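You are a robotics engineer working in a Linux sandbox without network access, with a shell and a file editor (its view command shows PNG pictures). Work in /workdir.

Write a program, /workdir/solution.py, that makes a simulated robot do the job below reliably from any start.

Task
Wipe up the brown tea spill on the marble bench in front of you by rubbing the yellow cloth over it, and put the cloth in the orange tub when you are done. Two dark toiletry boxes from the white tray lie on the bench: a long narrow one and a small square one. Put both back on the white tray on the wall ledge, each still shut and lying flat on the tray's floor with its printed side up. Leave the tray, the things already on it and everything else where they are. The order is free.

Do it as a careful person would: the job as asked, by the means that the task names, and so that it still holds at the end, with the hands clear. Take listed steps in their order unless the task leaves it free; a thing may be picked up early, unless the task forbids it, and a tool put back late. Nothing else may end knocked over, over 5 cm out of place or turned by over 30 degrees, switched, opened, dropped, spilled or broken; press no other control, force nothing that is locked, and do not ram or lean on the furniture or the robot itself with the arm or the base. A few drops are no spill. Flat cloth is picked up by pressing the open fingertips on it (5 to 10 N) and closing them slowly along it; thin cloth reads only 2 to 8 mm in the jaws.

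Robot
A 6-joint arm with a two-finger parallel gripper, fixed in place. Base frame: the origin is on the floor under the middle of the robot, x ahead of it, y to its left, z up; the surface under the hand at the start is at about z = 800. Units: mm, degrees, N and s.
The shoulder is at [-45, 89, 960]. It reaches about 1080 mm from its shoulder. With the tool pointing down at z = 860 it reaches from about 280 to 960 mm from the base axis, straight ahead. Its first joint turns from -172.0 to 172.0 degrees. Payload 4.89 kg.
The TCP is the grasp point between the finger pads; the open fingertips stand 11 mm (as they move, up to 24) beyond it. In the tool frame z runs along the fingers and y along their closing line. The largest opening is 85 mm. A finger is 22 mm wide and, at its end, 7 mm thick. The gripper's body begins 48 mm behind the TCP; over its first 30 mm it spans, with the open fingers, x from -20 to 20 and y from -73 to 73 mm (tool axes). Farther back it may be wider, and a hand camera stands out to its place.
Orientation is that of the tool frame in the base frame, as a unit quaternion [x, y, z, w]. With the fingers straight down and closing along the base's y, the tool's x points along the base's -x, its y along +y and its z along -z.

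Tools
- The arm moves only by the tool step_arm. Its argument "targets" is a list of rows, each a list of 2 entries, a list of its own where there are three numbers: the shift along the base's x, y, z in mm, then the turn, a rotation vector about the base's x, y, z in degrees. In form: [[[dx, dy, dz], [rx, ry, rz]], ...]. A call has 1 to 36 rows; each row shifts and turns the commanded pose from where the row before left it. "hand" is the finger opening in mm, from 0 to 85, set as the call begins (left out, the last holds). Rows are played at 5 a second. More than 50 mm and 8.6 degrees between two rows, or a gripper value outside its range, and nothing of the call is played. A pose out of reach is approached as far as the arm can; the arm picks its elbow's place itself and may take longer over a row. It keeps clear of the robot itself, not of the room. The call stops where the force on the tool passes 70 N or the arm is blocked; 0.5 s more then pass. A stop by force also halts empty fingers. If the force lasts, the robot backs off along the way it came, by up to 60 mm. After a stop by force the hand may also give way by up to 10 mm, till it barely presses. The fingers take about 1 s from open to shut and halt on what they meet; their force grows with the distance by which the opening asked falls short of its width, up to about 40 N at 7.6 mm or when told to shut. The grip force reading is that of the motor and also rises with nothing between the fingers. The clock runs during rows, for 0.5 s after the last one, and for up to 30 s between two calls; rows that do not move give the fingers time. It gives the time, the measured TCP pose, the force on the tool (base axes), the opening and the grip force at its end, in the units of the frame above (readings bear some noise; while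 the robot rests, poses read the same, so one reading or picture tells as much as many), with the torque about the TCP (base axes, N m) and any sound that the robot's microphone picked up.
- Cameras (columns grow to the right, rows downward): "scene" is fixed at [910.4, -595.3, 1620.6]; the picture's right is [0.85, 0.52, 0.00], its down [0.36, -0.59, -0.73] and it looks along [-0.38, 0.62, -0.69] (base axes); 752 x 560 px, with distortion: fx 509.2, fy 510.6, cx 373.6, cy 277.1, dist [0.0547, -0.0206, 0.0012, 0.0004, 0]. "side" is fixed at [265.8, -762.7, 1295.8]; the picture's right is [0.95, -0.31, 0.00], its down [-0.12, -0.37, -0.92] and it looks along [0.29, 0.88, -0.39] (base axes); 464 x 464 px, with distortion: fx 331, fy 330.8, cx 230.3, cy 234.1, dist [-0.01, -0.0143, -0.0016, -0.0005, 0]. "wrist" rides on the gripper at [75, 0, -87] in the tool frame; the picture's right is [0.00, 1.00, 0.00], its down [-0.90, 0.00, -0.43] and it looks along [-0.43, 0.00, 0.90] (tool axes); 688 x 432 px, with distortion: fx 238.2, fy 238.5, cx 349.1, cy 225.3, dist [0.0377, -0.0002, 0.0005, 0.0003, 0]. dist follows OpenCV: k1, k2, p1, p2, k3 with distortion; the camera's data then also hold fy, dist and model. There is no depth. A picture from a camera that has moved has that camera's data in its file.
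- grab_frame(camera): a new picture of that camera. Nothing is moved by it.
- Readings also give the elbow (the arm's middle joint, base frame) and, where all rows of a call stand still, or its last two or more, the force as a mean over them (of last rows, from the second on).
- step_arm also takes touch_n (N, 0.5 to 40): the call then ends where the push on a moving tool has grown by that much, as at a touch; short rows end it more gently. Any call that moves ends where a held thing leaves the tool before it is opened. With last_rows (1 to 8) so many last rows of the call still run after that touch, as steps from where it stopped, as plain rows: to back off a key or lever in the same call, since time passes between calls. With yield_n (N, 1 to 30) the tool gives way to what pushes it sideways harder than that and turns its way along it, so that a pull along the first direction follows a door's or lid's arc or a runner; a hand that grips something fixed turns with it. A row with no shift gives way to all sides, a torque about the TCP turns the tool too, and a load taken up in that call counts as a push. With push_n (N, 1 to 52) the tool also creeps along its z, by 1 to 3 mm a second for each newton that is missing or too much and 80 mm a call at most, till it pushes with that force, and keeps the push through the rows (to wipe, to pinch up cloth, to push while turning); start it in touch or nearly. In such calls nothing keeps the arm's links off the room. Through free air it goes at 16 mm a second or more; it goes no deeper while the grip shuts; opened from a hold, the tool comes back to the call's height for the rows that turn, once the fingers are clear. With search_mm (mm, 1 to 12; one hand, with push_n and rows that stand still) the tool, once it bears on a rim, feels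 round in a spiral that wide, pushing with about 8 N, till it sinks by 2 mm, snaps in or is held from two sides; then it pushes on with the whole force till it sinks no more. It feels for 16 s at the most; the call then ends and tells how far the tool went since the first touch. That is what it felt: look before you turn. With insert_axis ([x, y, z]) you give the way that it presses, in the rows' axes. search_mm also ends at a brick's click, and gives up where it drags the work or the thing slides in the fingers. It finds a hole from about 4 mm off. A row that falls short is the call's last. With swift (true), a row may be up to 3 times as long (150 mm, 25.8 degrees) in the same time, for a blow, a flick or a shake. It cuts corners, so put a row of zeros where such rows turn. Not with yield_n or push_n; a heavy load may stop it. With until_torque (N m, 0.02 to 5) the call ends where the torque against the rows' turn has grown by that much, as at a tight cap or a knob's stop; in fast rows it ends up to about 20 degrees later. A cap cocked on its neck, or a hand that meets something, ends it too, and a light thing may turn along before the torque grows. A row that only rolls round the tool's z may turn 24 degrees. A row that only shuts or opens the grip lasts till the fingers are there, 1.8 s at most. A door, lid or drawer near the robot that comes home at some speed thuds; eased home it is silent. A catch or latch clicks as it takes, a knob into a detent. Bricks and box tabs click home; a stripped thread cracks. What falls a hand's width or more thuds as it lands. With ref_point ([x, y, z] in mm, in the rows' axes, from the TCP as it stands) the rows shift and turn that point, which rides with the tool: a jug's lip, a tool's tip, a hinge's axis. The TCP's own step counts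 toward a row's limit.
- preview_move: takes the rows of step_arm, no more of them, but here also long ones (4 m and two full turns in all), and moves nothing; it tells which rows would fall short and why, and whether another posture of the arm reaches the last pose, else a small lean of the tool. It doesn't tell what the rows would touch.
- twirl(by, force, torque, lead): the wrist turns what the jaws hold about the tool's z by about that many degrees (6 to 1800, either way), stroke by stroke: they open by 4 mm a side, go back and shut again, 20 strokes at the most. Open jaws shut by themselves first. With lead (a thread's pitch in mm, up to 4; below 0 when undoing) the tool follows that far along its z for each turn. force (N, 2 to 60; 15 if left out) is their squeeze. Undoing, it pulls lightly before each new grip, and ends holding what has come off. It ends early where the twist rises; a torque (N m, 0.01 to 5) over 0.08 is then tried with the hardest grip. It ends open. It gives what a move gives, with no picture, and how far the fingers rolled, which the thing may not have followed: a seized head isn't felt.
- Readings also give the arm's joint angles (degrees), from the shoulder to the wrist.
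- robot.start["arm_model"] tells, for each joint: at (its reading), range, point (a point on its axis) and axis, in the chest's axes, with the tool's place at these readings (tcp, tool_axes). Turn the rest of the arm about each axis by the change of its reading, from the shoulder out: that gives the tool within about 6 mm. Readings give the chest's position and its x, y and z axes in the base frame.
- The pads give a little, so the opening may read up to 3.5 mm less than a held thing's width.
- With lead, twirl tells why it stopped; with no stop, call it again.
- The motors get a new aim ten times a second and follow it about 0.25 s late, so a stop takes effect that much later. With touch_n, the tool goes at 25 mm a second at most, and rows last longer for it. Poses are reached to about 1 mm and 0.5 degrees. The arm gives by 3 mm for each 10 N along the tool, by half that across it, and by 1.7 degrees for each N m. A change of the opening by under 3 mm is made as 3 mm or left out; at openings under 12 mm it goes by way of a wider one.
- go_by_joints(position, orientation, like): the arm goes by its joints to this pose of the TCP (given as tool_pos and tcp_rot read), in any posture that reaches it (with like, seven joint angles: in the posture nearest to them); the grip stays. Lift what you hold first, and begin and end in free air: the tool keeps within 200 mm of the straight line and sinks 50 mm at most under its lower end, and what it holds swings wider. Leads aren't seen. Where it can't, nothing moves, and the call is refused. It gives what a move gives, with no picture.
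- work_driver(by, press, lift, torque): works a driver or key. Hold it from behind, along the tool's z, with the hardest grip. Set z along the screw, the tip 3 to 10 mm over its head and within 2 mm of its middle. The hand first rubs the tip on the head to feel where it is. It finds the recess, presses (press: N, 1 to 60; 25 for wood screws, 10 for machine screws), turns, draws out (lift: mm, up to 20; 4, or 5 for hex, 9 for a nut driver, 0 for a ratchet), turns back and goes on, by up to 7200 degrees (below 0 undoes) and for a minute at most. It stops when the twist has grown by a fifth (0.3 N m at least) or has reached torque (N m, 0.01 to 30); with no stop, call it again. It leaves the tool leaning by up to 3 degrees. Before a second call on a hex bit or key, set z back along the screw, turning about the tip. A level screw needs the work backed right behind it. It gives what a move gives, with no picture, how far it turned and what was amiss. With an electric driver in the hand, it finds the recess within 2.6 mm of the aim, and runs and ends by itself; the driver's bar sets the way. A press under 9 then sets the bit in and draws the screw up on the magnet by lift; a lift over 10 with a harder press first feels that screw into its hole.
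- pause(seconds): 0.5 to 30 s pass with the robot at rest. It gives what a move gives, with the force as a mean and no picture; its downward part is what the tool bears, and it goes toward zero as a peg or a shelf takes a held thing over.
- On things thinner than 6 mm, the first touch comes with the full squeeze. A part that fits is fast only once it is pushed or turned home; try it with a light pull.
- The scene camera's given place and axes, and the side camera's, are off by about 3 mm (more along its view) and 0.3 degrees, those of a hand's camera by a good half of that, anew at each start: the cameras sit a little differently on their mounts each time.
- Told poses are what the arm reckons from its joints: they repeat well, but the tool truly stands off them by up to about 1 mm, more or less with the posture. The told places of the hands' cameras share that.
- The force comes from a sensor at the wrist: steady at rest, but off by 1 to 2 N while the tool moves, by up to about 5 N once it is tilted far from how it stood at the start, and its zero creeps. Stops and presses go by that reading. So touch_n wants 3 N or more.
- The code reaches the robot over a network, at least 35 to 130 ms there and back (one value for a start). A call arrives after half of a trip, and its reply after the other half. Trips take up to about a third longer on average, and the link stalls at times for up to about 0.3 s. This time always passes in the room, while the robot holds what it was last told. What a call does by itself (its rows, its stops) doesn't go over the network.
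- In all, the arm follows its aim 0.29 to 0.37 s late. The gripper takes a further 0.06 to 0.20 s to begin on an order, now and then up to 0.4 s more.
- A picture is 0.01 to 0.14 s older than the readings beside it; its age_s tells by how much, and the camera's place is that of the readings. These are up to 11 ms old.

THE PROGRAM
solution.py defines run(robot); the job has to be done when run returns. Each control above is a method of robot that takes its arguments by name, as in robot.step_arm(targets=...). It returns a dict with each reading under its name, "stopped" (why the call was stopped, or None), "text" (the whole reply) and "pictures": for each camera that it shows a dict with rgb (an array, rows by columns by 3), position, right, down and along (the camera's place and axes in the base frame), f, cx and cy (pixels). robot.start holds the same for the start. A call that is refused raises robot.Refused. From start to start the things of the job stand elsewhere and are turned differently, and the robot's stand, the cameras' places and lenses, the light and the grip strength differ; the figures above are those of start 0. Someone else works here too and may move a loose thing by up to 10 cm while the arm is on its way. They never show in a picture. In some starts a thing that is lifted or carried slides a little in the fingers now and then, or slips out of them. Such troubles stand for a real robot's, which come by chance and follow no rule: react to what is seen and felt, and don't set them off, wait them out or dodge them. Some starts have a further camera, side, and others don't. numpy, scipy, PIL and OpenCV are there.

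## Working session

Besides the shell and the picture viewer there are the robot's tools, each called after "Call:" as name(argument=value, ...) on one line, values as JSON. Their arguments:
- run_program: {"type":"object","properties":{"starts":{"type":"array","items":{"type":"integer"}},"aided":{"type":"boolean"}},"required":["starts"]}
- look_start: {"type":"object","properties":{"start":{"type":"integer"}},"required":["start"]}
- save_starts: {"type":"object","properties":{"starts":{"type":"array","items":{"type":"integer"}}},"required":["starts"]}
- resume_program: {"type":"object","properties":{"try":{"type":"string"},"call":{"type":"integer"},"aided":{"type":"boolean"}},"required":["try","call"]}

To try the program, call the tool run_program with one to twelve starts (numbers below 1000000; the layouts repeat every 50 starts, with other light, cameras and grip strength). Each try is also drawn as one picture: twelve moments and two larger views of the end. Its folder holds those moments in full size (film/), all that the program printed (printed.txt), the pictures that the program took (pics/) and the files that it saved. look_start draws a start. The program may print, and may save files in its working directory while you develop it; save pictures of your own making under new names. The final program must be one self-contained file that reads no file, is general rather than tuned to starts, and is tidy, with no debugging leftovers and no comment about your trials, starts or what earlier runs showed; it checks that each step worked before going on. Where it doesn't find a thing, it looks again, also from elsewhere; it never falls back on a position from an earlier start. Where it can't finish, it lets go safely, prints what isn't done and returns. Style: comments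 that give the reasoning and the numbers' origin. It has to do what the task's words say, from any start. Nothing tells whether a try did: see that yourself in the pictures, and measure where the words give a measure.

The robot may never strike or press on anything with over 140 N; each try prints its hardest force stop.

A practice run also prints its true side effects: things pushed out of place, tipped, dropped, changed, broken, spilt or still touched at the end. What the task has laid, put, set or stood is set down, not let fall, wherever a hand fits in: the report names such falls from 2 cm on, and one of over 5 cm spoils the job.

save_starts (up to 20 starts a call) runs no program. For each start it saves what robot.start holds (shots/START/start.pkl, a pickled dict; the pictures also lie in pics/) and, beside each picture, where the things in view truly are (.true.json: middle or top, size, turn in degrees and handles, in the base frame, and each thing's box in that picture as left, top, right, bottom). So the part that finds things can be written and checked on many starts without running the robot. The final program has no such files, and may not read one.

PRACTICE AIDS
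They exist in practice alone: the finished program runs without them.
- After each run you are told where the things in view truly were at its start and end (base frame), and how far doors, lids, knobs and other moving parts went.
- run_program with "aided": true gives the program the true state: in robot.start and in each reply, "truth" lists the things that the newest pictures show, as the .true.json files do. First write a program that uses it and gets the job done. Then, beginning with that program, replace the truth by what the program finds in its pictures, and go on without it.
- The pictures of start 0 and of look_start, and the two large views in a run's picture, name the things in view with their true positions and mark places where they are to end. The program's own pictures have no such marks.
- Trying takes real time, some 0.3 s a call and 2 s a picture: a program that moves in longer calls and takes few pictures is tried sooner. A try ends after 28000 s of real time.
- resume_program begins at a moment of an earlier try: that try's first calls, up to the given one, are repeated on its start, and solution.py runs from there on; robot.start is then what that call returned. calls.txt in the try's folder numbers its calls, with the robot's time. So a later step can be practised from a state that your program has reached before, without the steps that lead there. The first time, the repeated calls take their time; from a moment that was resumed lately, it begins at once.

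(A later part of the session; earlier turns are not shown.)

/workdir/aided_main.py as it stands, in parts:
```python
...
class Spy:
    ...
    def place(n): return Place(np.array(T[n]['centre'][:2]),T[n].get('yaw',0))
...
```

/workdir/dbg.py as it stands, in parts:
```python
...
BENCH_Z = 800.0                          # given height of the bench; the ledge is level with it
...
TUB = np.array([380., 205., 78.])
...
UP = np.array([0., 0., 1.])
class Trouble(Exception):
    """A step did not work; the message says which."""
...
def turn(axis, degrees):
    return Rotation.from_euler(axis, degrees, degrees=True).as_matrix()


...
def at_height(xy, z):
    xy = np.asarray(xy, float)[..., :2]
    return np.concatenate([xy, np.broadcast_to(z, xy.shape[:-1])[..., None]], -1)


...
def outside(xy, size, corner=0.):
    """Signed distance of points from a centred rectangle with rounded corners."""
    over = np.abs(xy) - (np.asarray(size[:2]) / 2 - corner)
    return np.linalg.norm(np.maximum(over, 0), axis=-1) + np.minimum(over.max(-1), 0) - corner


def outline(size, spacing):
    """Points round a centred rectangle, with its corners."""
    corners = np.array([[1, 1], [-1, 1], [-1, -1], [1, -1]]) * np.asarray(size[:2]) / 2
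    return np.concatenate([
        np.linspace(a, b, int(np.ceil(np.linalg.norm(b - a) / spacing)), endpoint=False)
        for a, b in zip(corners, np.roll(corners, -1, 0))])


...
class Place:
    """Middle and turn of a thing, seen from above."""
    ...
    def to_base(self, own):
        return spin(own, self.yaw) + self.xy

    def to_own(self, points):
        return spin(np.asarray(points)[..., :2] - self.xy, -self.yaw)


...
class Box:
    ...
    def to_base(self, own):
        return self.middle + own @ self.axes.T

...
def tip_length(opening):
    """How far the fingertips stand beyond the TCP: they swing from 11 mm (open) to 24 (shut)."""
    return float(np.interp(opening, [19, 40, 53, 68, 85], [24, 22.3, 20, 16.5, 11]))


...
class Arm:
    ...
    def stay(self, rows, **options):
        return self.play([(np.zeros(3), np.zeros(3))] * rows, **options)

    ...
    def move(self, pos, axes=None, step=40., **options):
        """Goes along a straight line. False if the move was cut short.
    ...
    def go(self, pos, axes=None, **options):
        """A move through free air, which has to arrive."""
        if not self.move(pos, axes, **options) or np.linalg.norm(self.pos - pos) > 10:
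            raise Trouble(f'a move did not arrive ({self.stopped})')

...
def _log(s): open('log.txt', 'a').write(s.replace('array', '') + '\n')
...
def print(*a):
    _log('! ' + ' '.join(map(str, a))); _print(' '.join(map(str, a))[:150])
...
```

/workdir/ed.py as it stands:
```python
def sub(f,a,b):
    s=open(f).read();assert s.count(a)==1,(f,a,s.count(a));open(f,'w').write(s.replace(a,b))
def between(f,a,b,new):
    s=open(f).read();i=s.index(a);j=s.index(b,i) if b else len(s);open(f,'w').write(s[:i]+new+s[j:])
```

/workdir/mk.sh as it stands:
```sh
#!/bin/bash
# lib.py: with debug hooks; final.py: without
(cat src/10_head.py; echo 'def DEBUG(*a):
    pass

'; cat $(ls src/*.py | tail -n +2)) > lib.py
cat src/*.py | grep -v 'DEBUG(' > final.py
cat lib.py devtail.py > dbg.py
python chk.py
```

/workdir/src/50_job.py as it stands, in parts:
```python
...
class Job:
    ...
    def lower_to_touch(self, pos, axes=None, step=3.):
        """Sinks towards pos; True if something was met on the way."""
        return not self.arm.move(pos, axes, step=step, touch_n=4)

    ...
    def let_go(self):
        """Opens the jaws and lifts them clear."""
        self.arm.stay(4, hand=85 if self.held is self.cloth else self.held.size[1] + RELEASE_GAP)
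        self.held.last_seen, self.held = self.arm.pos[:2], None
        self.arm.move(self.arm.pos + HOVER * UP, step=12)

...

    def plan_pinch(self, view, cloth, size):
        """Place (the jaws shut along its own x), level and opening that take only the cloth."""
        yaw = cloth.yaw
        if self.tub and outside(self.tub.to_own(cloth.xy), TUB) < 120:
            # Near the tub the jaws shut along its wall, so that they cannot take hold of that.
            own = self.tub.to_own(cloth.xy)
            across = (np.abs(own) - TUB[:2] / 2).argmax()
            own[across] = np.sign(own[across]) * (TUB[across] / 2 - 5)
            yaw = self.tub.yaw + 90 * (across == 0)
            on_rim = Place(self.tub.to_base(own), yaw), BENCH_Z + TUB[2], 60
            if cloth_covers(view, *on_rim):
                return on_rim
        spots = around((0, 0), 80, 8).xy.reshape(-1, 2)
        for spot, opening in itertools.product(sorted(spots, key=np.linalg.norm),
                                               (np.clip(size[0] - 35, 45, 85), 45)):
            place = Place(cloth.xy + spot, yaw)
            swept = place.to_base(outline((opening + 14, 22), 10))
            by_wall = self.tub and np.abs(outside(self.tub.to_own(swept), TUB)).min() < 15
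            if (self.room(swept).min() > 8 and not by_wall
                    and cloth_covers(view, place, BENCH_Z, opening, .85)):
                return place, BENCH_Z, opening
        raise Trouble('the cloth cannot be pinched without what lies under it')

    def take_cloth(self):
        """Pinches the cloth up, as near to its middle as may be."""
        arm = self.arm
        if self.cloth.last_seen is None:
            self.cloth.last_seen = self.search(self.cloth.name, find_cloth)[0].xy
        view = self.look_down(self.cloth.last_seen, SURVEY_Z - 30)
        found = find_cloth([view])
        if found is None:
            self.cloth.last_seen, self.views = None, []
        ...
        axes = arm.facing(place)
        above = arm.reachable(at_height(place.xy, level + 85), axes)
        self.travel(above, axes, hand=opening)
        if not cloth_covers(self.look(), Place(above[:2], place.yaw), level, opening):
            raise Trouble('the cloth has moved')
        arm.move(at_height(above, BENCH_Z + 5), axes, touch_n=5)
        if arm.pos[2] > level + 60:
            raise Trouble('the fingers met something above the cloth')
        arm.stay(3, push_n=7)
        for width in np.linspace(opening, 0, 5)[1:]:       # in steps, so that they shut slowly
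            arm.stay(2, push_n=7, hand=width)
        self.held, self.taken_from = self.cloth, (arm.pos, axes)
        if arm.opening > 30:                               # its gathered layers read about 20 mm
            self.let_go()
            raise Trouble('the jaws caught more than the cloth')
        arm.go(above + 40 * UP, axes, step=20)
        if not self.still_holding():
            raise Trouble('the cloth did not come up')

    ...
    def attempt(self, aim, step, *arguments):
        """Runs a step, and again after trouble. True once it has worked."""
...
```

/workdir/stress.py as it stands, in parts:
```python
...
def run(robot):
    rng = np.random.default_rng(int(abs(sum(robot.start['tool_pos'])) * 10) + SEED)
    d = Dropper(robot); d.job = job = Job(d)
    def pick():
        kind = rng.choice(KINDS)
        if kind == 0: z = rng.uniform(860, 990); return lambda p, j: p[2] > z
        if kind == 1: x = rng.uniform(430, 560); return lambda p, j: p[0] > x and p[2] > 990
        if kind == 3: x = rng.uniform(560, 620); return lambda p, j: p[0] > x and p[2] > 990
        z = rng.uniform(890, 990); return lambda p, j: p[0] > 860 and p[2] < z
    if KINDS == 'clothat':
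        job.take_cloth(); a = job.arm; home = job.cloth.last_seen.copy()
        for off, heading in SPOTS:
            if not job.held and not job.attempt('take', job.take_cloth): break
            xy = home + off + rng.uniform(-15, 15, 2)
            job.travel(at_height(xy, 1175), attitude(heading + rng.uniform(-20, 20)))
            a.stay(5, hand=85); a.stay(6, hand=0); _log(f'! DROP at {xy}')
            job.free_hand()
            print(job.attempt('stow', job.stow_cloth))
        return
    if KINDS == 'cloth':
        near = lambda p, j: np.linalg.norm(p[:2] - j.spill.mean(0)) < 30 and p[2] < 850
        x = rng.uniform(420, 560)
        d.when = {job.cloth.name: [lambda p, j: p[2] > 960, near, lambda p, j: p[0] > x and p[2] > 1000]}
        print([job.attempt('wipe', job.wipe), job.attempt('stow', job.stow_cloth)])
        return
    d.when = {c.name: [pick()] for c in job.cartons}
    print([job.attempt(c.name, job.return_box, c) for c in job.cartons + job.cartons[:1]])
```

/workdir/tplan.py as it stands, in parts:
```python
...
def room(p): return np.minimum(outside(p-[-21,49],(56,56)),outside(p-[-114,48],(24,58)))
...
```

Call:
run_program(starts=[51,54])

```text
start 51: the program ran to its end; ended at 159 s after 116 calls; force stops 0; side effects: yellow cloth was laid on the spill, not wiped over it; picture: runs/016_start51/film.png
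truly, at the start (base frame, mm): microfibre cloth middle [325.0, 452.0, 811.0], its own corners [[240.0, 482.0, 803.0], [247.0, 464.0, 806.0], [234.0, 453.0, 804.0], [242.0, 478.0, 821.0]], 30% lying open; cleaning tub middle [644.0, 491.0, 841.0], turned -47.0 degrees; soap box middle [520.0, -110.0, 808.0], turned -90.0 degrees; amenity tray middle [903.0, 95.0, 808.0], turned 73.0 degrees; dental kit box middle [380.0, -150.0, 810.0], turned -90.0 degrees; spray trigger middle [583.0, 637.0, 998.0], turned to -0.0 degrees (shut 0.0, open 20.0); spray cleaner middle [584.0, 605.0, 927.0], turned 90.0 degrees; toilet cloth middle [523.0, 309.0, 812.0], its own corners [[476.0, 366.0, 803.0], [471.0, 357.0, 808.0], [455.0, 349.0, 810.0], [474.0, 366.0, 820.0]], 28% lying open; basin plug middle [540.0, 215.0, 813.0], turned -90.0 degrees
truly, at the end (base frame, mm): microfibre cloth middle [511.0, 307.0, 832.0], its own corners [[525.0, 400.0, 811.0], [481.0, 390.0, 813.0], [458.0, 379.0, 821.0], [512.0, 386.0, 844.0]], 34% lying open; cleaning tub middle [644.0, 491.0, 841.0], turned -47.0 degrees; soap box middle [520.0, -110.0, 808.0], turned -90.0 degrees; amenity tray middle [903.0, 95.0, 808.0], turned 73.0 degrees; dental kit box middle [380.0, -150.0, 810.0], turned -90.0 degrees; toilet cloth middle [523.0, 309.0, 811.0], its own corners [[476.0, 366.0, 803.0], [471.0, 357.0, 808.0], [455.0, 350.0, 808.0], [474.0, 366.0, 815.0]], 28% lying open; basin plug middle [540.0, 215.0, 813.0], turned -90.0 degrees; nail brush middle [545.0, 130.0, 817.0], turned -96.0 degrees; sponge middle [630.0, 145.0, 816.0]; spray trigger middle [583.0, 637.0, 998.0], turned to -0.0 degrees (shut 0.0, open 20.0); spray cleaner middle [584.0, 605.0, 927.0], turned 90.0 degrees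; glass cloth middle [595.0, 3.0, 811.0], its own corners [[534.0, 64.0, 803.0], [530.0, 53.0, 808.0], [516.0, 44.0, 811.0], [537.0, 65.0, 818.0]], 28% lying open
truly, parts that move: spray trigger turns from 0 (shut) to 20 (open) degrees: -0 at the start, -0 to -0 on the way, -0 at the end; dental kit box flap turns from 0 (shut) to 88 (open) degrees: 0 at the start, 0 to 0 on the way, 0 at the end; soap box flap turns from 0 (shut) to 88 (open) degrees: 0 at the start, 0 to 0 on the way, 0 at the end; shower cap box flap turns from 0 (shut) to 88 (open) degrees: 0 at the start, 0 to 0 on the way, 0 at the end; basin tap lever turns from 0 (shut) to 25 (open) degrees: -0 at the start, -0 to -0 on the way, -0 at the end; tap collar turns from -45 (shut) to 45 (open) degrees: -0 at the start, -0 to -0 on the way, -0 at the end
True
stow: the cloth cannot be pinched without what lies under it
stow: the cloth cannot be pinched without what lies under it
stow: the cloth cannot be pinched without what lies under it
stow: the cloth cannot be pinched without what lies under it
stow: the cloth cannot be pinched without what lies under it
stow: the cloth cannot be pinched without what lies under it
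False
take: the cloth cannot be pinched without what lies under it
take: the cloth cannot be pinched without what lies under it
take: the cloth cannot be pinched without what lies under it
take: the cloth cannot be pinched without what lies under it
take: the cloth cannot be pinched without what lies under it
take: the cloth cannot be pinched without what lies under it

start 54: the program ran to its end; ended at 84 s after 73 calls; force stops 0; side effects: yellow cloth was laid on the spill, not wiped over it; picture: runs/016_start54/film.png
truly, at the start (base frame, mm): microfibre cloth middle [325.0, 402.0, 811.0], its own corners [[240.0, 432.0, 803.0], [247.0, 414.0, 806.0], [234.0, 403.0, 804.0], [242.0, 428.0, 821.0]], 30% lying open; cleaning tub middle [644.0, 441.0, 841.0], turned -47.0 degrees; soap box middle [520.0, -160.0, 808.0], turned -90.0 degrees; amenity tray middle [962.0, -136.0, 808.0], turned 60.0 degrees; dental kit box middle [380.0, -200.0, 810.0], turned -90.0 degrees; tumbler middle [545.0, -280.0, 846.0], turned -90.0 degrees; lid middle [640.0, -230.0, 849.0], turned -90.0 degrees; lid middle [635.0, -270.0, 849.0], turned -90.0 degrees; soap wrapper middle [584.0, -219.0, 807.0], its own corners [[555.0, -194.0, 800.0], [554.0, -243.0, 800.0], [614.0, -244.0, 800.0], [615.0, -196.0, 800.0]], 70% lying open; bath gel miniature middle [640.0, -230.0, 827.0], turned -90.0 degrees; measuring jug middle [576.0, -380.0, 873.0], turned 180.0 degrees; lotion miniature middle [635.0, -270.0, 827.0], turned -90.0 degrees; glass cloth middle [595.0, -47.0, 811.0], its own corners [[534.0, 14.0, 803.0], [530.0, 3.0, 808.0], [516.0, -6.0, 811.0], [537.0, 15.0, 818.0]], 28% lying open; soap wrapper middle [652.0, -311.0, 807.0], its own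 corners [[630.0, -343.0, 800.0], [679.0, -339.0, 800.0], [673.0, -279.0, 800.0], [625.0, -283.0, 800.0]], 69% lying open; nail brush middle [545.0, 80.0, 817.0], turned -96.0 degrees; sponge middle [630.0, 95.0, 816.0]
truly, at the end (base frame, mm): microfibre cloth middle [565.0, 327.0, 828.0], its own corners [[528.0, 406.0, 806.0], [525.0, 385.0, 804.0], [527.0, 374.0, 802.0], [484.0, 343.0, 803.0]], 18% lying open; cleaning tub middle [644.0, 441.0, 841.0], turned -47.0 degrees; soap box middle [520.0, -160.0, 808.0], turned -90.0 degrees; amenity tray middle [962.0, -136.0, 808.0], turned 60.0 degrees; dental kit box middle [380.0, -200.0, 810.0], turned -90.0 degrees; spray cleaner middle [584.0, 555.0, 927.0], turned 90.0 degrees; toilet cloth middle [523.0, 259.0, 811.0], its own corners [[476.0, 316.0, 803.0], [471.0, 307.0, 808.0], [455.0, 299.0, 810.0], [474.0, 316.0, 820.0]], 28% lying open; basin plug middle [540.0, 165.0, 813.0], turned -90.0 degrees; sponge middle [630.0, 95.0, 816.0]; nail brush middle [545.0, 80.0, 817.0], turned -96.0 degrees
truly, parts that move: dental kit box flap turns from 0 (shut) to 88 (open) degrees: 0 at the start, 0 to 0 on the way, 0 at the end; soap box flap turns from 0 (shut) to 88 (open) degrees: 0 at the start, 0 to 0 on the way, 0 at the end; spray trigger turns from 0 (shut) to 20 (open) degrees: -0 at the start, -0 to -0 on the way, -0 at the end
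stow: the cloth cannot be pinched without what lies under it
stow: the cloth cannot be pinched without what lies under it
stow: the cloth cannot be pinched without what lies under it
stow: the cloth cannot be pinched without what lies under it
stow: the cloth cannot be pinched without what lies under it
stow: the cloth cannot be pinched without what lies under it
False
take: the cloth cannot be pinched without what lies under it
take: the cloth cannot be pinched without what lies under it
take: the cloth cannot be pinched without what lies under it
take: the cloth cannot be pinched without what lies under it
take: the cloth cannot be pinched without what lies under it
take: the cloth cannot be pinched without what lies under it
```

```bash
cd /workdir && for s in 51 54; do echo == $s; grep -E "^(!|# (pinch|cloth))|7.0, 'hand': 0.0" runs/016_start$s/log.txt | head -24 | sed -E 's/Place.xy=//g; s/(yaw=-?[0-9]+)\.[0-9]+/\1/g; s/\.[0-9]\b//g' | cut -c1-90; done
```

```text
== 51
# pinch (([323, 453]), yaw=135), ([144, 110])) ([323, 453]), yaw=135) 800 85
2 {'push_n': 7, 'hand': 0} -> 30 [323, 454, 835] [-0, 1, 7] w20 f20 b118  
! DROP at [592 394]
# cloth in tub 6624 10144
# pinch (([592, 413. ]), yaw=123), ([189, 112. ])) ([580. , 401]), yaw=132) 878 60
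2 {'push_n': 7, 'hand': 0} -> 65 [579, 401, 910] [-1, -1, 6] w12 f21 b91  
# cloth in tub 9872 9872
! True
# pinch (([691. , 443]), yaw=90), ([140., 128.])) ([691. , 443]), yaw=132) 800 85
2 {'push_n': 7, 'hand': 0} -> 110 [691, 443, 840] [-0, -1, 7] w23 f20 b70  
! DROP at [527.  317]
# cloth in tub 0 13248
! stow: the cloth cannot be pinched without what lies under it
# cloth in tub 0 13248
! stow: the cloth cannot be pinched without what lies under it
# cloth in tub 0 13232
! stow: the cloth cannot be pinched without what lies under it
# cloth in tub 0 13264
! stow: the cloth cannot be pinched without what lies under it
# cloth in tub 0 13248
! stow: the cloth cannot be pinched without what lies under it
# cloth in tub 0 13232
! stow: the cloth cannot be pinched without what lies under it
! False
== 54
# pinch (([322, 400]), yaw=135), ([141, 110])) ([322, 400]), yaw=135) 800 85
2 {'push_n': 7, 'hand': 0} -> 30 [322, 400, 836] [0, 0, 7] w19 f25 b125  
! DROP at [598 336. ]
# cloth in tub 0 7056
! stow: the cloth cannot be pinched without what lies under it
# cloth in tub 0 7104
! stow: the cloth cannot be pinched without what lies under it
# cloth in tub 0 7008
! stow: the cloth cannot be pinched without what lies under it
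# cloth in tub 0 6944
! stow: the cloth cannot be pinched without what lies under it
# cloth in tub 0 7040
! stow: the cloth cannot be pinched without what lies under it
# cloth in tub 0 7040
! stow: the cloth cannot be pinched without what lies under it
! False
! take: the cloth cannot be pinched without what lies under it
! take: the cloth cannot be pinched without what lies under it
! take: the cloth cannot be pinched without what lies under it
! take: the cloth cannot be pinched without what lies under it
! take: the cloth cannot be pinched without what lies under it
! take: the cloth cannot be pinched without what lies under it
```

```bash
cd /workdir && python - <<'EOF'
from ed import *
f='src/50_job.py'
sub(f,"        raise Trouble('the cloth cannot be pinched without what lies under it')\n","        return Place(cloth.xy, yaw), BENCH_Z, 60\n")
sub(f,'''        arm.stay(3, push_n=7)
        for width in np.linspace(opening, 0, 5)[1:]:       # in steps, so that they shut slowly
            arm.stay(2, push_n=7, hand=width)
''','''        self.pinch(opening, self.over_bare_bench(place, opening))
''')
sub(f,'''            swept = place.to_base(outline((opening + 14, 22), 10))
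            by_wall = self.tub and np.abs(outside(self.tub.to_own(swept), TUB)).min() < 15
            if (self.room(swept).min() > 8 and not by_wall
''','''            by_wall = self.tub and abs(outside(self.tub.to_own(place.xy), TUB)) < 26
            if (self.over_bare_bench(place, opening) and not by_wall
''')
sub(f,'    def plan_pinch(','''    def over_bare_bench(self, place, opening):
        """Whether no other thing lies where the fingers, 22 by 7 mm each, would sweep."""
        return self.room(place.to_base(outline((opening + 14, 22), 10))).min() > 8

    def plan_pinch(''')
sub(f,'    def take_cloth(','''    def pinch(self, opening, pressed):
        """Shuts the jaws along the cloth, in steps so that they go slowly.

        Pressed fingertips gather what lies under the cloth as well; unpressed, they skim it.
        """
        arm = self.arm
        tips = arm.pos + (8 - tip_length(opening)) * UP    # 8 mm: what the touch pressed it in by
        for width in np.linspace(opening, 0, 5):
            if pressed:
                arm.stay(3 if width == opening else 2, push_n=7, hand=width)
            else:
                arm.move(tips + tip_length(width) * UP, step=2, hand=width)
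        arm.stay(1)

    def take_cloth(''')
EOF
./mk.sh; (cat dbg.py stress.py; echo 'TRIES=2;SEED=0;KINDS="clothat";SPOTS=[((200,-140),20),((265,-55),30),((150,-20),20)]') > solution.py
```

```text
lines 1357 long [345, 449, 460, 709, 724, 951, 955, 1111, 1185, 1240, 1321]
```

Call:
run_program(starts=[51,54,57])

```text
start 51: the program ran to its end; ended at 147 s after 86 calls; force stops 0; side effects: yellow cloth was laid on the spill, not wiped over it; picture: runs/017_start51/film.png
truly, at the start (base frame, mm): microfibre cloth middle [325.0, 452.0, 811.0], its own corners [[240.0, 482.0, 803.0], [247.0, 464.0, 806.0], [234.0, 453.0, 804.0], [242.0, 478.0, 821.0]], 30% lying open; cleaning tub middle [644.0, 491.0, 841.0], turned -47.0 degrees; soap box middle [520.0, -110.0, 808.0], turned -90.0 degrees; amenity tray middle [903.0, 95.0, 808.0], turned 73.0 degrees; dental kit box middle [380.0, -150.0, 810.0], turned -90.0 degrees; spray trigger middle [583.0, 637.0, 998.0], turned to -0.0 degrees (shut 0.0, open 20.0); spray cleaner middle [584.0, 605.0, 927.0], turned 90.0 degrees; toilet cloth middle [523.0, 309.0, 812.0], its own corners [[476.0, 366.0, 803.0], [471.0, 357.0, 808.0], [455.0, 349.0, 810.0], [474.0, 366.0, 820.0]], 28% lying open; basin plug middle [540.0, 215.0, 813.0], turned -90.0 degrees
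truly, at the end (base frame, mm): microfibre cloth middle [696.0, 420.0, 845.0], its own corners [[697.0, 448.0, 829.0], [681.0, 436.0, 814.0], [624.0, 439.0, 813.0], [660.0, 479.0, 816.0]], 26% lying open; cleaning tub middle [643.0, 491.0, 841.0], turned -47.0 degrees; soap box middle [520.0, -110.0, 808.0], turned -90.0 degrees; amenity tray middle [903.0, 95.0, 808.0], turned 73.0 degrees; dental kit box middle [380.0, -150.0, 810.0], turned -90.0 degrees; toilet cloth middle [699.0, 413.0, 821.0], its own corners [[739.0, 485.0, 809.0], [692.0, 401.0, 808.0], [648.0, 384.0, 808.0], [692.0, 440.0, 825.0]], 26% lying open; spray cleaner middle [583.0, 604.0, 928.0], turned 90.0 degrees; basin plug middle [540.0, 215.0, 813.0], turned -90.0 degrees; sponge middle [630.0, 145.0, 816.0]; nail brush middle [545.0, 130.0, 817.0], turned -96.0 degrees; basin tap lever middle [1008.0, 622.0, 911.0], turned to -0.0 degrees (shut 0.0, open 25.0); tap collar middle [1016.0, 622.0, 897.0], turned to -0.0 degrees (shut -45.0, open 45.0); shower cap box middle [849.0, 90.0, 811.0], turned 68.0 degrees; shower cap box flap middle [839.0, 65.0, 811.0], turned to 0.0 degrees (shut 0.0, open 88.0)
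truly, parts that move: spray trigger turns from 0 (shut) to 20 (open) degrees: -0 at the start, -0 to -0 on the way, -0 at the end; dental kit box flap turns from 0 (shut) to 88 (open) degrees: 0 at the start, 0 to 0 on the way, 0 at the end; soap box flap turns from 0 (shut) to 88 (open) degrees: 0 at the start, 0 to 0 on the way, 0 at the end; shower cap box flap turns from 0 (shut) to 88 (open) degrees: 0 at the start, 0 to 0 on the way, 0 at the end; basin tap lever turns from 0 (shut) to 25 (open) degrees: -0 at the start, -0 to -0 on the way, -0 at the end; tap collar turns from -45 (shut) to 45 (open) degrees: -0 at the start, -0 to -0 on the way, -0 at the end
True
take: the jaws caught more than the cloth
take: the jaws caught more than the cloth

start 54: the program ran to its end; ended at 265 s after 143 calls; force stops 0; side effects: yellow cloth was laid on the spill, not wiped over it; picture: runs/017_start54/film.png
truly, at the start (base frame, mm): microfibre cloth middle [325.0, 402.0, 811.0], its own corners [[240.0, 432.0, 803.0], [247.0, 414.0, 806.0], [234.0, 403.0, 804.0], [242.0, 428.0, 821.0]], 30% lying open; cleaning tub middle [644.0, 441.0, 841.0], turned -47.0 degrees; soap box middle [520.0, -160.0, 808.0], turned -90.0 degrees; amenity tray middle [962.0, -136.0, 808.0], turned 60.0 degrees; dental kit box middle [380.0, -200.0, 810.0], turned -90.0 degrees; tumbler middle [545.0, -280.0, 846.0], turned -90.0 degrees; lid middle [640.0, -230.0, 849.0], turned -90.0 degrees; lid middle [635.0, -270.0, 849.0], turned -90.0 degrees; soap wrapper middle [584.0, -219.0, 807.0], its own corners [[555.0, -194.0, 800.0], [554.0, -243.0, 800.0], [614.0, -244.0, 800.0], [615.0, -196.0, 800.0]], 70% lying open; bath gel miniature middle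 [640.0, -230.0, 827.0], turned -90.0 degrees; measuring jug middle [576.0, -380.0, 873.0], turned 180.0 degrees; lotion miniature middle [635.0, -270.0, 827.0], turned -90.0 degrees; glass cloth middle [595.0, -47.0, 811.0], its own corners [[534.0, 14.0, 803.0], [530.0, 3.0, 808.0], [516.0, -6.0, 811.0], [537.0, 15.0, 818.0]], 28% lying open; soap wrapper middle [652.0, -311.0, 807.0], its own corners [[630.0, -343.0, 800.0], [679.0, -339.0, 800.0], [673.0, -279.0, 800.0], [625.0, -283.0, 800.0]], 69% lying open; nail brush middle [545.0, 80.0, 817.0], turned -96.0 degrees; sponge middle [630.0, 95.0, 816.0]
truly, at the end (base frame, mm): microfibre cloth middle [698.0, 405.0, 830.0], its own corners [[666.0, 423.0, 820.0], [690.0, 494.0, 817.0], [647.0, 401.0, 808.0], [679.0, 437.0, 809.0]], 23% lying open; cleaning tub middle [643.0, 441.0, 841.0], turned -47.0 degrees; soap box middle [520.0, -160.0, 808.0], turned -90.0 degrees; amenity tray middle [962.0, -136.0, 808.0], turned 60.0 degrees; dental kit box middle [380.0, -200.0, 810.0], turned -90.0 degrees; spray trigger middle [582.0, 587.0, 998.0], turned to -0.0 degrees (shut 0.0, open 20.0); spray cleaner middle [583.0, 555.0, 927.0], turned 90.0 degrees; toilet cloth middle [523.0, 260.0, 811.0], its own corners [[476.0, 316.0, 803.0], [471.0, 306.0, 808.0], [455.0, 299.0, 810.0], [475.0, 316.0, 820.0]], 28% lying open; basin plug middle [540.0, 165.0, 813.0], turned -90.0 degrees; basin tap lever middle [1008.0, 572.0, 911.0], turned to -0.0 degrees (shut 0.0, open 25.0); sponge middle [630.0, 95.0, 816.0]; tap collar middle [1016.0, 572.0, 897.0], turned to -0.0 degrees (shut -45.0, open 45.0); nail brush middle [545.0, 80.0, 817.0], turned -96.0 degrees
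truly, parts that move: dental kit box flap turns from 0 (shut) to 88 (open) degrees: 0 at the start, 0 to 0 on the way, 0 at the end; soap box flap turns from 0 (shut) to 88 (open) degrees: 0 at the start, 0 to 0 on the way, 0 at the end; spray trigger turns from 0 (shut) to 20 (open) degrees: -0 at the start, -0 to -0 on the way, -0 at the end; basin tap lever turns from 0 (shut) to 25 (open) degrees: -0 at the start, -0 to -0 on the way, -0 at the end; tap collar turns from -45 (shut) to 45 (open) degrees: -0 at the start, -0 to -0 on the way, -0 at the end
True
True
True

start 57: the program ran to its end; ended at 275 s after 160 calls; force stops 0; side effects: yellow cloth was laid on the spill, not wiped over it; picture: runs/017_start57/film.png
truly, at the start (base frame, mm): microfibre cloth middle [325.0, 402.0, 811.0], its own corners [[240.0, 432.0, 803.0], [247.0, 414.0, 806.0], [234.0, 403.0, 804.0], [242.0, 428.0, 821.0]], 30% lying open; cleaning tub middle [644.0, 441.0, 841.0], turned -47.0 degrees; soap box middle [520.0, -160.0, 808.0], turned -90.0 degrees; amenity tray middle [961.0, 16.0, 808.0], turned 68.0 degrees; dental kit box middle [380.0, -200.0, 810.0], turned -90.0 degrees; spray trigger middle [583.0, 587.0, 998.0], turned to -0.0 degrees (shut 0.0, open 20.0); spray cleaner middle [584.0, 555.0, 927.0], turned 90.0 degrees; toilet cloth middle [523.0, 259.0, 812.0], its own corners [[476.0, 316.0, 803.0], [471.0, 307.0, 808.0], [455.0, 299.0, 810.0], [474.0, 316.0, 820.0]], 28% lying open; basin plug middle [540.0, 165.0, 813.0], turned -90.0 degrees
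truly, at the end (base frame, mm): microfibre cloth middle [694.0, 400.0, 827.0], its own corners [[672.0, 309.0, 811.0], [629.0, 377.0, 832.0], [644.0, 495.0, 808.0], [632.0, 397.0, 810.0]], 29% lying open; cleaning tub middle [644.0, 441.0, 841.0], turned -47.0 degrees; soap box middle [520.0, -160.0, 808.0], turned -90.0 degrees; amenity tray middle [961.0, 16.0, 808.0], turned 68.0 degrees; dental kit box middle [380.0, -200.0, 810.0], turned -90.0 degrees; spray trigger middle [583.0, 587.0, 998.0], turned to -0.0 degrees (shut 0.0, open 20.0); spray cleaner middle [584.0, 555.0, 927.0], turned 90.0 degrees; toilet cloth middle [531.0, 251.0, 812.0], its own corners [[489.0, 311.0, 803.0], [483.0, 302.0, 809.0], [466.0, 297.0, 810.0], [490.0, 314.0, 820.0]], 29% lying open; basin tap lever middle [1008.0, 572.0, 911.0], turned to -0.0 degrees (shut 0.0, open 25.0); basin plug middle [540.0, 165.0, 813.0], turned -90.0 degrees; sponge middle [630.0, 95.0, 816.0]; tap collar middle [1016.0, 572.0, 897.0], turned to -0.0 degrees (shut -45.0, open 45.0); nail brush middle [545.0, 80.0, 817.0], turned -96.0 degrees
truly, parts that move: spray trigger turns from 0 (shut) to 20 (open) degrees: -0 at the start, -0 to -0 on the way, -0 at the end; dental kit box flap turns from 0 (shut) to 88 (open) degrees: 0 at the start, 0 to 0 on the way, 0 at the end; soap box flap turns from 0 (shut) to 88 (open) degrees: 0 at the start, 0 to 0 on the way, 0 at the end; basin tap lever turns from 0 (shut) to 25 (open) degrees: -0 at the start, -0 to -0 on the way, -0 at the end; tap collar turns from -45 (shut) to 45 (open) degrees: -0 at the start, -0 to -0 on the way, -0 at the end; shower cap box flap turns from 0 (shut) to 88 (open) degrees: 0 at the start, 0 to 0 on the way, 0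 at the end
True
True
True
```

```bash
cd /workdir && for s in 51 54 57; do echo == $s; grep -A2 -E "^(!|# (pinch|cloth))|'hand': 0.0" runs/017_start$s/log.txt | grep -E '^(!|# pinch|1 \{\})' | head -24 | sed -E 's/Place.xy=//g; s/(yaw=-?[0-9]+)\.[0-9]+/\1/g; s/\.[0-9]\b//g' | cut -c1-90; done
```

```text
== 51
# pinch (([323, 453]), yaw=135), ([144, 110])) ([323, 453]), yaw=135) 800 85
1 {} -> 31 [324, 453, 835] [-1, -0, 7] w20 f20 b118  
! DROP at [527 309]
# pinch (([523, 323. ]), yaw=90), ([152., 136.])) ([523, 323. ]), yaw=132) 800 60
1 {} -> 63 [523, 322, 859] [0, 0, 0] w15 f21 b110  
! True
# pinch (([698, 422]), yaw=90), ([164., 128.])) ([698, 422]), yaw=132) 800 85
1 {} -> 105 [698, 422, 850] [1, -0, 7] w31 f18 b71  
! take: the jaws caught more than the cloth
# pinch (([698, 424]), yaw=80), ([174, 122. ])) ([698, 424]), yaw=132) 800 85
1 {} -> 139 [699, 423, 848] [1, -1, 7] w32 f19 b71  
! take: the jaws caught more than the cloth
== 54
# pinch (([322, 400. ]), yaw=135), ([141, 110])) ([322, 400. ]), yaw=135) 800 85
1 {} -> 31 [323, 400, 835] [-0, 1, 8] w19 f26 b125  
! DROP at [532 250]
# pinch (([525, 260. ]), yaw=122), ([159. , 126])) ([525, 260. ]), yaw=132) 800 60
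1 {} -> 66 [526, 260, 860] [-0, -0, 0] w7 f24 b115  
! True
# pinch (([713, 387]), yaw=114), ([149. , 120])) ([713, 387]), yaw=132) 800 85
1 {} -> 111 [714, 387, 841] [0, -0, 7] w23 f25 b72  
! DROP at [590.  358]
# pinch (([616, 365]), yaw=128), ([178, 142])) ([599, 350]), yaw=132) 878 60
1 {} -> 149 [600, 350, 907] [-0, -1, 8] w10 f25 b93  
! True
# pinch (([694, 396]), yaw=124), ([146, 144])) ([694, 396]), yaw=132) 800 85
1 {} -> 198 [695, 396, 840] [0, -0, 7] w15 f24 b75  
! DROP at [476 388]
# pinch (([465. , 390]), yaw=21), ([158, 134])) ([465. , 390]), yaw=132) 800 85
1 {} -> 242 [465, 391, 831] [-0, -0, 7] w14 f22 b112  
! True
== 57
# pinch (([320, 399]), yaw=135), ([144, 113])) ([320, 399]), yaw=135) 800 85
1 {} -> 31 [321, 400, 836] [-0, 1, 7] w18 f32 b125  
! DROP at [534.  257]
# pinch (([533, 265. ]), yaw=90), ([156., 124.])) ([533, 265. ]), yaw=132) 800 60
1 {} -> 64 [534, 265, 860] [-0, 0, 0] w8 f28 b113  
! True
# pinch (([694, 399]), yaw=64), ([186, 111])) ([694, 399]), yaw=132) 800 45
1 {} -> 129 [694, 399, 843] [-0, -0, 7] w18 f25 b75  
! DROP at [579 336]
# pinch (([556, 286]), yaw=48), ([140, 109])) ([556, 286]), yaw=132) 800 60
1 {} -> 167 [557, 286, 859] [-0, -0, 0] w12 f33 b108  
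! True
# pinch (([708, 389]), yaw=71), ([149, 122])) ([708, 389]), yaw=132) 800 85
1 {} -> 214 [708, 390, 835] [-1, -0, 8] w21 f34 b74  
! DROP at [464 377]
# pinch (([473, 370. ]), yaw=109), ([168, 157])) ([473, 370. ]), yaw=132) 800 45
1 {} -> 252 [473, 370, 832] [0, 0, 7] w6 f25 b113  
! True
```

```bash
cd /workdir && python - <<'EOF'
from ed import *
sub('src/50_job.py',"(8 - tip_length(opening)) * UP    # 8 mm: what the touch pressed it in by","(10 - tip_length(opening)) * UP   # a touch dents it by about 10 mm")
sub('stress.py',"    if KINDS == 'cloth':","""    if KINDS == 'moved':
        real = job.take_box
        k = None
        todo = {c.name for c in job.cartons}
        def take_box(carton, box, grip):
            if carton.name in todo:
                todo.remove(carton.name)
                k = [0, 1, 2][int(np.argmin(np.abs(job.tray.xy[1] - np.array(KEYS))))]
                dx, dy, rot = MOVES[carton.name][k]
                real(carton, box, grip); a = job.arm
                axes = turn('z', rot) @ a.axes
                a.go(a.pos + (dx, dy, 0), axes, step=15); job.lower_to_touch(a.pos - 55 * UP, axes); job.let_go()
                a.go(at_height(a.pos, 1100)); carton.last_seen = box.middle[:2]
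                _log(f'! MOVED {carton.name} {dx} {dy} {rot}')
            real(carton, box, grip)
        job.take_box = take_box
        print([job.attempt(c.name, job.return_box, c) for c in job.cartons + job.cartons[:1]])
        return
    if KINDS == 'cloth':""")
EOF
./mk.sh; (cat dbg.py stress.py; echo 'SEED=0;KINDS="moved";KEYS=[95,-136,16];MOVES={"long box":[(0,25,0),(-70,50,25),(60,30,-15)],"square box":[(-45,-75,20),(-12,5,10),(-80,55,40)]}') > solution.py
```

```text
lines 1357 long [345, 449, 460, 709, 724, 951, 955, 1111, 1185, 1240, 1321]
```

Call:
run_program(starts=[101,104,107])

```text
start 101: the program ran to its end; ended at 255 s after 129 calls; force stops 0; side effects: none; picture: runs/018_start101/film.png
truly, at the start (base frame, mm): microfibre cloth middle [325.0, 452.0, 811.0], its own corners [[240.0, 482.0, 803.0], [247.0, 464.0, 806.0], [234.0, 453.0, 804.0], [242.0, 478.0, 821.0]], 30% lying open; cleaning tub middle [644.0, 491.0, 841.0], turned -47.0 degrees; soap box middle [520.0, -110.0, 808.0], turned -90.0 degrees; amenity tray middle [903.0, 95.0, 808.0], turned 73.0 degrees; dental kit box middle [380.0, -150.0, 810.0], turned -90.0 degrees; lid middle [640.0, -180.0, 849.0], turned -90.0 degrees; lid middle [635.0, -220.0, 849.0], turned -90.0 degrees; measuring jug middle [576.0, -330.0, 873.0], turned 180.0 degrees; bath gel miniature middle [640.0, -180.0, 827.0], turned -90.0 degrees; tumbler middle [545.0, -230.0, 846.0], turned -90.0 degrees; lotion miniature middle [635.0, -220.0, 827.0], turned -90.0 degrees; soap wrapper middle [584.0, -169.0, 807.0], its own corners [[555.0, -144.0, 800.0], [554.0, -193.0, 800.0], [614.0, -194.0, 800.0], [615.0, -146.0, 800.0]], 70% lying open; soap box flap middle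 [520.0, -83.0, 808.0], turned to 0.0 degrees (shut 0.0, open 88.0); soap wrapper middle [652.0, -261.0, 807.0], its own corners [[630.0, -293.0, 800.0], [679.0, -289.0, 800.0], [673.0, -229.0, 800.0], [625.0, -233.0, 800.0]], 69% lying open; glass cloth middle [595.0, 3.0, 811.0], its own corners [[534.0, 64.0, 803.0], [530.0, 53.0, 808.0], [516.0, 44.0, 811.0], [537.0, 65.0, 818.0]], 28% lying open; dental kit box flap middle [380.0, -54.0, 810.0], turned to 0.0 degrees (shut 0.0, open 88.0)
truly, at the end (base frame, mm): microfibre cloth middle [325.0, 452.0, 811.0], its own corners [[240.0, 482.0, 803.0], [247.0, 464.0, 806.0], [234.0, 453.0, 804.0], [242.0, 478.0, 821.0]], 30% lying open; cleaning tub middle [644.0, 491.0, 841.0], turned -47.0 degrees; soap box middle [897.0, 159.0, 811.0], turned -17.0 degrees; amenity tray middle [903.0, 95.0, 808.0], turned 73.0 degrees; dental kit box middle [930.0, 73.0, 813.0], turned -106.0 degrees; shower cap box middle [849.0, 90.0, 811.0], turned 68.0 degrees; shower cap box flap middle [839.0, 65.0, 811.0], turned to 0.0 degrees (shut 0.0, open 88.0); soap box flap middle [871.0, 167.0, 811.0], turned to 0.0 degrees (shut 0.0, open 88.0); shampoo miniature middle [827.0, -3.0, 813.0], turned 73.0 degrees; lid middle [806.0, 3.0, 813.0], turned 73.0 degrees; dental kit box flap middle [957.0, 165.0, 813.0], turned to 0.0 degrees (shut 0.0, open 88.0); fan switch middle [1073.0, 125.0, 1313.0], turned to -9.0 degrees (shut -9.0, open 9.0); light switch middle [1073.0, 153.0, 1315.0], turned to 9.0 degrees (shut -9.0, open 9.0); sponge middle [630.0, 145.0, 816.0]; glass cloth middle [595.0, 3.0, 811.0], its own corners [[534.0, 64.0, 803.0], [530.0, 53.0, 808.0], [516.0, 44.0, 811.0], [537.0, 65.0, 818.0]], 28% lying open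; nail brush middle [545.0, 130.0, 817.0], turned -96.0 degrees
truly, parts that move: soap box flap turns from 0 (shut) to 88 (open) degrees: 0 at the start, 0 to 0 on the way, 0 at the end; dental kit box flap turns from 0 (shut) to 88 (open) degrees: 0 at the start, 0 to 0 on the way, 0 at the end; spray trigger turns from 0 (shut) to 20 (open) degrees: -0 at the start, -0 to -0 on the way, -0 at the end; shower cap box flap turns from 0 (shut) to 88 (open) degrees: 0 at the start, 0 to 0 on the way, 0 at the end; fan switch turns from -9 (shut) to 9 (open) degrees: -9 at the start, -9 to -9 on the way, -9 at the end; light switch turns from -9 (shut) to 9 (open) degrees: 9 at the start, 9 to 9 on the way, 9 at the end
long box: it has moved
square box: it has moved
[True, True, True]

start 104: the program ran to its end; ended at 242 s after 128 calls; force stops 0; side effects: none; picture: runs/018_start104/film.png
truly, at the start (base frame, mm): microfibre cloth middle [325.0, 402.0, 811.0], its own corners [[240.0, 432.0, 803.0], [247.0, 414.0, 806.0], [234.0, 403.0, 804.0], [242.0, 428.0, 821.0]], 30% lying open; cleaning tub middle [644.0, 441.0, 841.0], turned -47.0 degrees; soap box middle [520.0, -160.0, 808.0], turned -90.0 degrees; amenity tray middle [962.0, -136.0, 808.0], turned 60.0 degrees; dental kit box middle [380.0, -200.0, 810.0], turned -90.0 degrees; lid middle [640.0, -230.0, 849.0], turned -90.0 degrees; lid middle [635.0, -270.0, 849.0], turned -90.0 degrees; tumbler middle [545.0, -280.0, 846.0], turned -90.0 degrees; measuring jug middle [576.0, -380.0, 873.0], turned 180.0 degrees; bath gel miniature middle [640.0, -230.0, 827.0], turned -90.0 degrees; lotion miniature middle [635.0, -270.0, 827.0], turned -90.0 degrees; soap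 wrapper middle [584.0, -219.0, 807.0], its own corners [[555.0, -194.0, 800.0], [554.0, -243.0, 800.0], [614.0, -244.0, 800.0], [615.0, -196.0, 800.0]], 70% lying open; soap wrapper middle [652.0, -311.0, 807.0], its own corners [[630.0, -343.0, 800.0], [679.0, -339.0, 800.0], [673.0, -279.0, 800.0], [625.0, -283.0, 800.0]], 69% lying open; glass cloth middle [595.0, -47.0, 811.0], its own corners [[534.0, 14.0, 803.0], [530.0, 3.0, 808.0], [516.0, -6.0, 811.0], [537.0, 15.0, 818.0]], 28% lying open; nail brush middle [545.0, 80.0, 817.0], turned -96.0 degrees
truly, at the end (base frame, mm): microfibre cloth middle [325.0, 402.0, 811.0], its own corners [[240.0, 432.0, 803.0], [247.0, 414.0, 806.0], [234.0, 403.0, 804.0], [242.0, 428.0, 821.0]], 30% lying open; cleaning tub middle [644.0, 441.0, 841.0], turned -47.0 degrees; soap box middle [971.0, -65.0, 811.0], turned -38.0 degrees; amenity tray middle [962.0, -136.0, 808.0], turned 60.0 degrees; dental kit box middle [976.0, -152.0, 813.0], turned 45.0 degrees; shower cap box flap middle [893.0, -151.0, 811.0], turned to 0.0 degrees (shut 0.0, open 88.0); shower cap box middle [908.0, -129.0, 811.0], turned 55.0 degrees; lid middle [846.0, -203.0, 813.0], turned 60.0 degrees; shampoo miniature middle [866.0, -214.0, 813.0], turned 60.0 degrees; soap box flap middle [950.0, -49.0, 811.0], turned to 0.0 degrees (shut 0.0, open 88.0); dental kit box flap middle [909.0, -220.0, 813.0], turned to 0.0 degrees (shut 0.0, open 88.0); lid middle [640.0, -230.0, 849.0], turned -90.0 degrees; lid middle [635.0, -270.0, 849.0], turned -90.0 degrees; bath gel miniature middle [640.0, -230.0, 827.0], turned -90.0 degrees; fan switch middle [1073.0, 75.0, 1313.0], turned to -9.0 degrees (shut -9.0, open 9.0); lotion miniature middle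 [635.0, -270.0, 827.0], turned -90.0 degrees
truly, parts that move: dental kit box flap turns from 0 (shut) to 88 (open) degrees: 0 at the start, 0 to 0 on the way, 0 at the end; soap box flap turns from 0 (shut) to 88 (open) degrees: 0 at the start, 0 to 0 on the way, 0 at the end; spray trigger turns from 0 (shut) to 20 (open) degrees: -0 at the start, -0 to -0 on the way, -0 at the end; shower cap box flap turns from 0 (shut) to 88 (open) degrees: 0 at the start, 0 to 0 on the way, 0 at the end; fan switch turns from -9 (shut) to 9 (open) degrees: -9 at the start, -9 to -9 on the way, -9 at the end; light switch turns from -9 (shut) to 9 (open) degrees: 9 at the start, 9 to 9 on the way, 9 at the end; hose stop cock turns from 0 (shut) to 90 (open) degrees: 0 at the start, 0 to 0 on the way, 0 at the end
long box: a move did not arrive (None)
square box: it has moved
[True, True, True]

start 107: the program ran to its end; ended at 243 s after 129 calls; force stops 0; side effects: none; picture: runs/018_start107/film.png
truly, at the start (base frame, mm): microfibre cloth middle [325.0, 402.0, 811.0], its own corners [[240.0, 432.0, 803.0], [247.0, 415.0, 806.0], [234.0, 403.0, 804.0], [242.0, 428.0, 821.0]], 30% lying open; cleaning tub middle [643.0, 441.0, 841.0], turned -47.0 degrees; soap box middle [520.0, -160.0, 808.0], turned -90.0 degrees; amenity tray middle [961.0, 16.0, 808.0], turned 68.0 degrees; dental kit box middle [380.0, -200.0, 810.0], turned -90.0 degrees; glass cloth middle [595.0, -47.0, 811.0], its own corners [[534.0, 14.0, 803.0], [530.0, 4.0, 808.0], [516.0, -5.0, 811.0], [537.0, 15.0, 818.0]], 28% lying open; lid middle [640.0, -230.0, 849.0], turned -90.0 degrees; nail brush middle [545.0, 80.0, 817.0], turned -96.0 degrees; sponge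 middle [630.0, 95.0, 816.0]; soap box flap middle [520.0, -133.0, 808.0], turned to 0.0 degrees (shut 0.0, open 88.0); lid middle [635.0, -270.0, 849.0], turned -90.0 degrees; bath gel miniature middle [640.0, -230.0, 827.0], turned -90.0 degrees; soap wrapper middle [584.0, -219.0, 807.0], its own corners [[555.0, -194.0, 800.0], [554.0, -243.0, 800.0], [614.0, -244.0, 800.0], [615.0, -195.0, 800.0]], 70% lying open; lotion miniature middle [635.0, -270.0, 827.0], turned -90.0 degrees; tumbler middle [545.0, -280.0, 846.0], turned -90.0 degrees; basin plug middle [540.0, 165.0, 813.0], turned -90.0 degrees
truly, at the end (base frame, mm): microfibre cloth middle [325.0, 402.0, 811.0], its own corners [[240.0, 432.0, 803.0], [247.0, 415.0, 806.0], [234.0, 403.0, 804.0], [242.0, 428.0, 821.0]], 30% lying open; cleaning tub middle [643.0, 441.0, 841.0], turned -47.0 degrees; soap box middle [956.0, 83.0, 811.0], turned -29.0 degrees; amenity tray middle [961.0, 16.0, 808.0], turned 68.0 degrees; dental kit box middle [977.0, 4.0, 813.0], turned 53.0 degrees; shower cap box middle [907.0, 16.0, 811.0], turned 63.0 degrees; shower cap box flap middle [894.0, -8.0, 811.0], turned to 0.0 degrees (shut 0.0, open 88.0); lid middle [856.0, -66.0, 813.0], turned 68.0 degrees; soap box flap middle [933.0, 96.0, 811.0], turned to 0.0 degrees (shut 0.0, open 88.0); shampoo miniature middle [877.0, -75.0, 813.0], turned 68.0 degrees; dental kit box flap middle [920.0, -73.0, 813.0], turned to 0.0 degrees (shut 0.0, open 88.0); fan switch middle [1073.0, 75.0, 1313.0], turned to -9.0 degrees (shut -9.0, open 9.0); light switch middle [1073.0, 103.0, 1315.0], turned to 9.0 degrees (shut -9.0, open 9.0); sponge middle [630.0, 95.0, 816.0]; glass cloth middle [595.0, -47.0, 811.0], its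 own corners [[534.0, 14.0, 803.0], [530.0, 4.0, 808.0], [516.0, -5.0, 811.0], [537.0, 15.0, 818.0]], 28% lying open; lid middle [640.0, -230.0, 849.0], turned -90.0 degrees
truly, parts that move: soap box flap turns from 0 (shut) to 88 (open) degrees: 0 at the start, 0 to 0 on the way, 0 at the end; dental kit box flap turns from 0 (shut) to 88 (open) degrees: 0 at the start, 0 to 0 on the way, 0 at the end; spray trigger turns from 0 (shut) to 20 (open) degrees: -0 at the start, -0 to -0 on the way, -0 at the end; shower cap box flap turns from 0 (shut) to 88 (open) degrees: 0 at the start, 0 to 0 on the way, 0 at the end; fan switch turns from -9 (shut) to 9 (open) degrees: -9 at the start, -9 to -9 on the way, -9 at the end; light switch turns from -9 (shut) to 9 (open) degrees: 9 at the start, 9 to 9 on the way, 9 at the end
long box: it has moved
square box: it has moved
[True, True, True]
```

```bash
cd /workdir && for R in runs/018_*; do grep -E '^(!|# (plan|hover|lies|touch))' $R/log.txt | sed -E 's/Laying.*//' | cut -c1-100; echo; done
```

```text
# plan (2, 0, 0) 
# hover [-0.2  0.4 -2.1] -0.2 [1. 1.]
! MOVED long box 0 25 0
# hover [  1.4  14.3 -10.1] -0.2 [0.5 1. ]
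! long box: it has moved
# plan (2, 0, 0) 
# hover [ 0.4  1.2 -5.1] -0.1 [1. 1.]
# touch 4.7
# lies long box [931.3  73.9 812.2] [ 0.6 -0.9 -0.8] 8 [1. 1.] 34 1
# plan (3, 0, 0) 
# hover [-0.1 -0.4 -0.4] 0.5 [1.  0.8]
! MOVED square box -45 -75 20
# hover [0. 0. 0.] 0.0 [0. 0.]
! square box: it has moved
# plan (3, 10, 0) 
# hover [ 0.1 -0.1 -0.3] 0.0 [1. 1.]
# touch 0.4
# lies square box [898.1 159.7 809.9] [ 0.7  0.4 -1.1] 3 [1. 1.] 39 0
# lies long box [931.   73.9 812.4] [ 0.2 -0.6 -0.6] 8 [0.9 1. ] 34 2
! [True, True, True]

# plan (2, 20, 0) 
# hover [ 0.4 -2.5 -4.1] -0.1 [0.8 1. ]
! long box: a move did not arrive (None)
# plan (2, 20, 0) 
# hover [ 0.5 -2.2 -6.3] -0.1 [0.8 1. ]
# touch 3.5
# lies long box [ 978.  -151.6  810.4] [ 1.7 -0.9 -2.6] 13 [0.9 1. ] 26 2
# plan (3, 10, 0) 
# hover [ 0.1 -0.1 -1.5] 0.7 [1. 1.]
! MOVED square box -12 5 10
# hover [-10.2   4.9  -1.8] 10.3 [1. 1.]
! square box: it has moved
# plan (3, 10, 0) 
# hover [ 0.3  0.2 -1.8] 0.2 [1. 1.]
# touch 0.8
# lies square box [972.7 -64.5 809.1] [ 2.9 -0.2 -1.9] 2 [1. 1.] 34 -1
# lies long box [ 977.8 -151.7  810.6] [ 1.9 -1.1 -2.4] 13 [0.9 1. ] 25 2
! [True, True, True]

# plan (2, 10, 0) 
# hover [-0.1  0.3 -1.8] -0.2 [1. 1.]
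! MOVED long box 60 30 -15
# hover [19.1 -1.8  0. ] -15.5 [0.  0.4]
! long box: it has moved
# plan (2, 10, 0) 
# hover [-1.2  0.7 -1.8] 0.0 [1. 1.]
# touch 0.2
# lies long box [978.2   4.8 810.4] [ 1.8  0.7 -2.6] 12 [1.  0.9] 26 1
# plan (3, 10, 0) 
# hover [-0.3 -0.6 -0.1] 0.2 [1. 1.]
! MOVED square box -80 55 40
# hover [0. 0. 0.] 0.0 [0. 0.]
! square box: it has moved
# plan (3, 10, 0) 
# hover [ 0.5  0.  -0.2] 0.1 [1. 1.]
# touch 0.2
# lies square box [957.3  84.7 808. ] [ 1.1  1.1 -3. ] 1 [1. 1.] 32 -2
# lies long box [978.3   4.6 810.5] [ 2.   0.1 -2.5] 12 [1.  0.9] 25 0
! [True, True, True]
```

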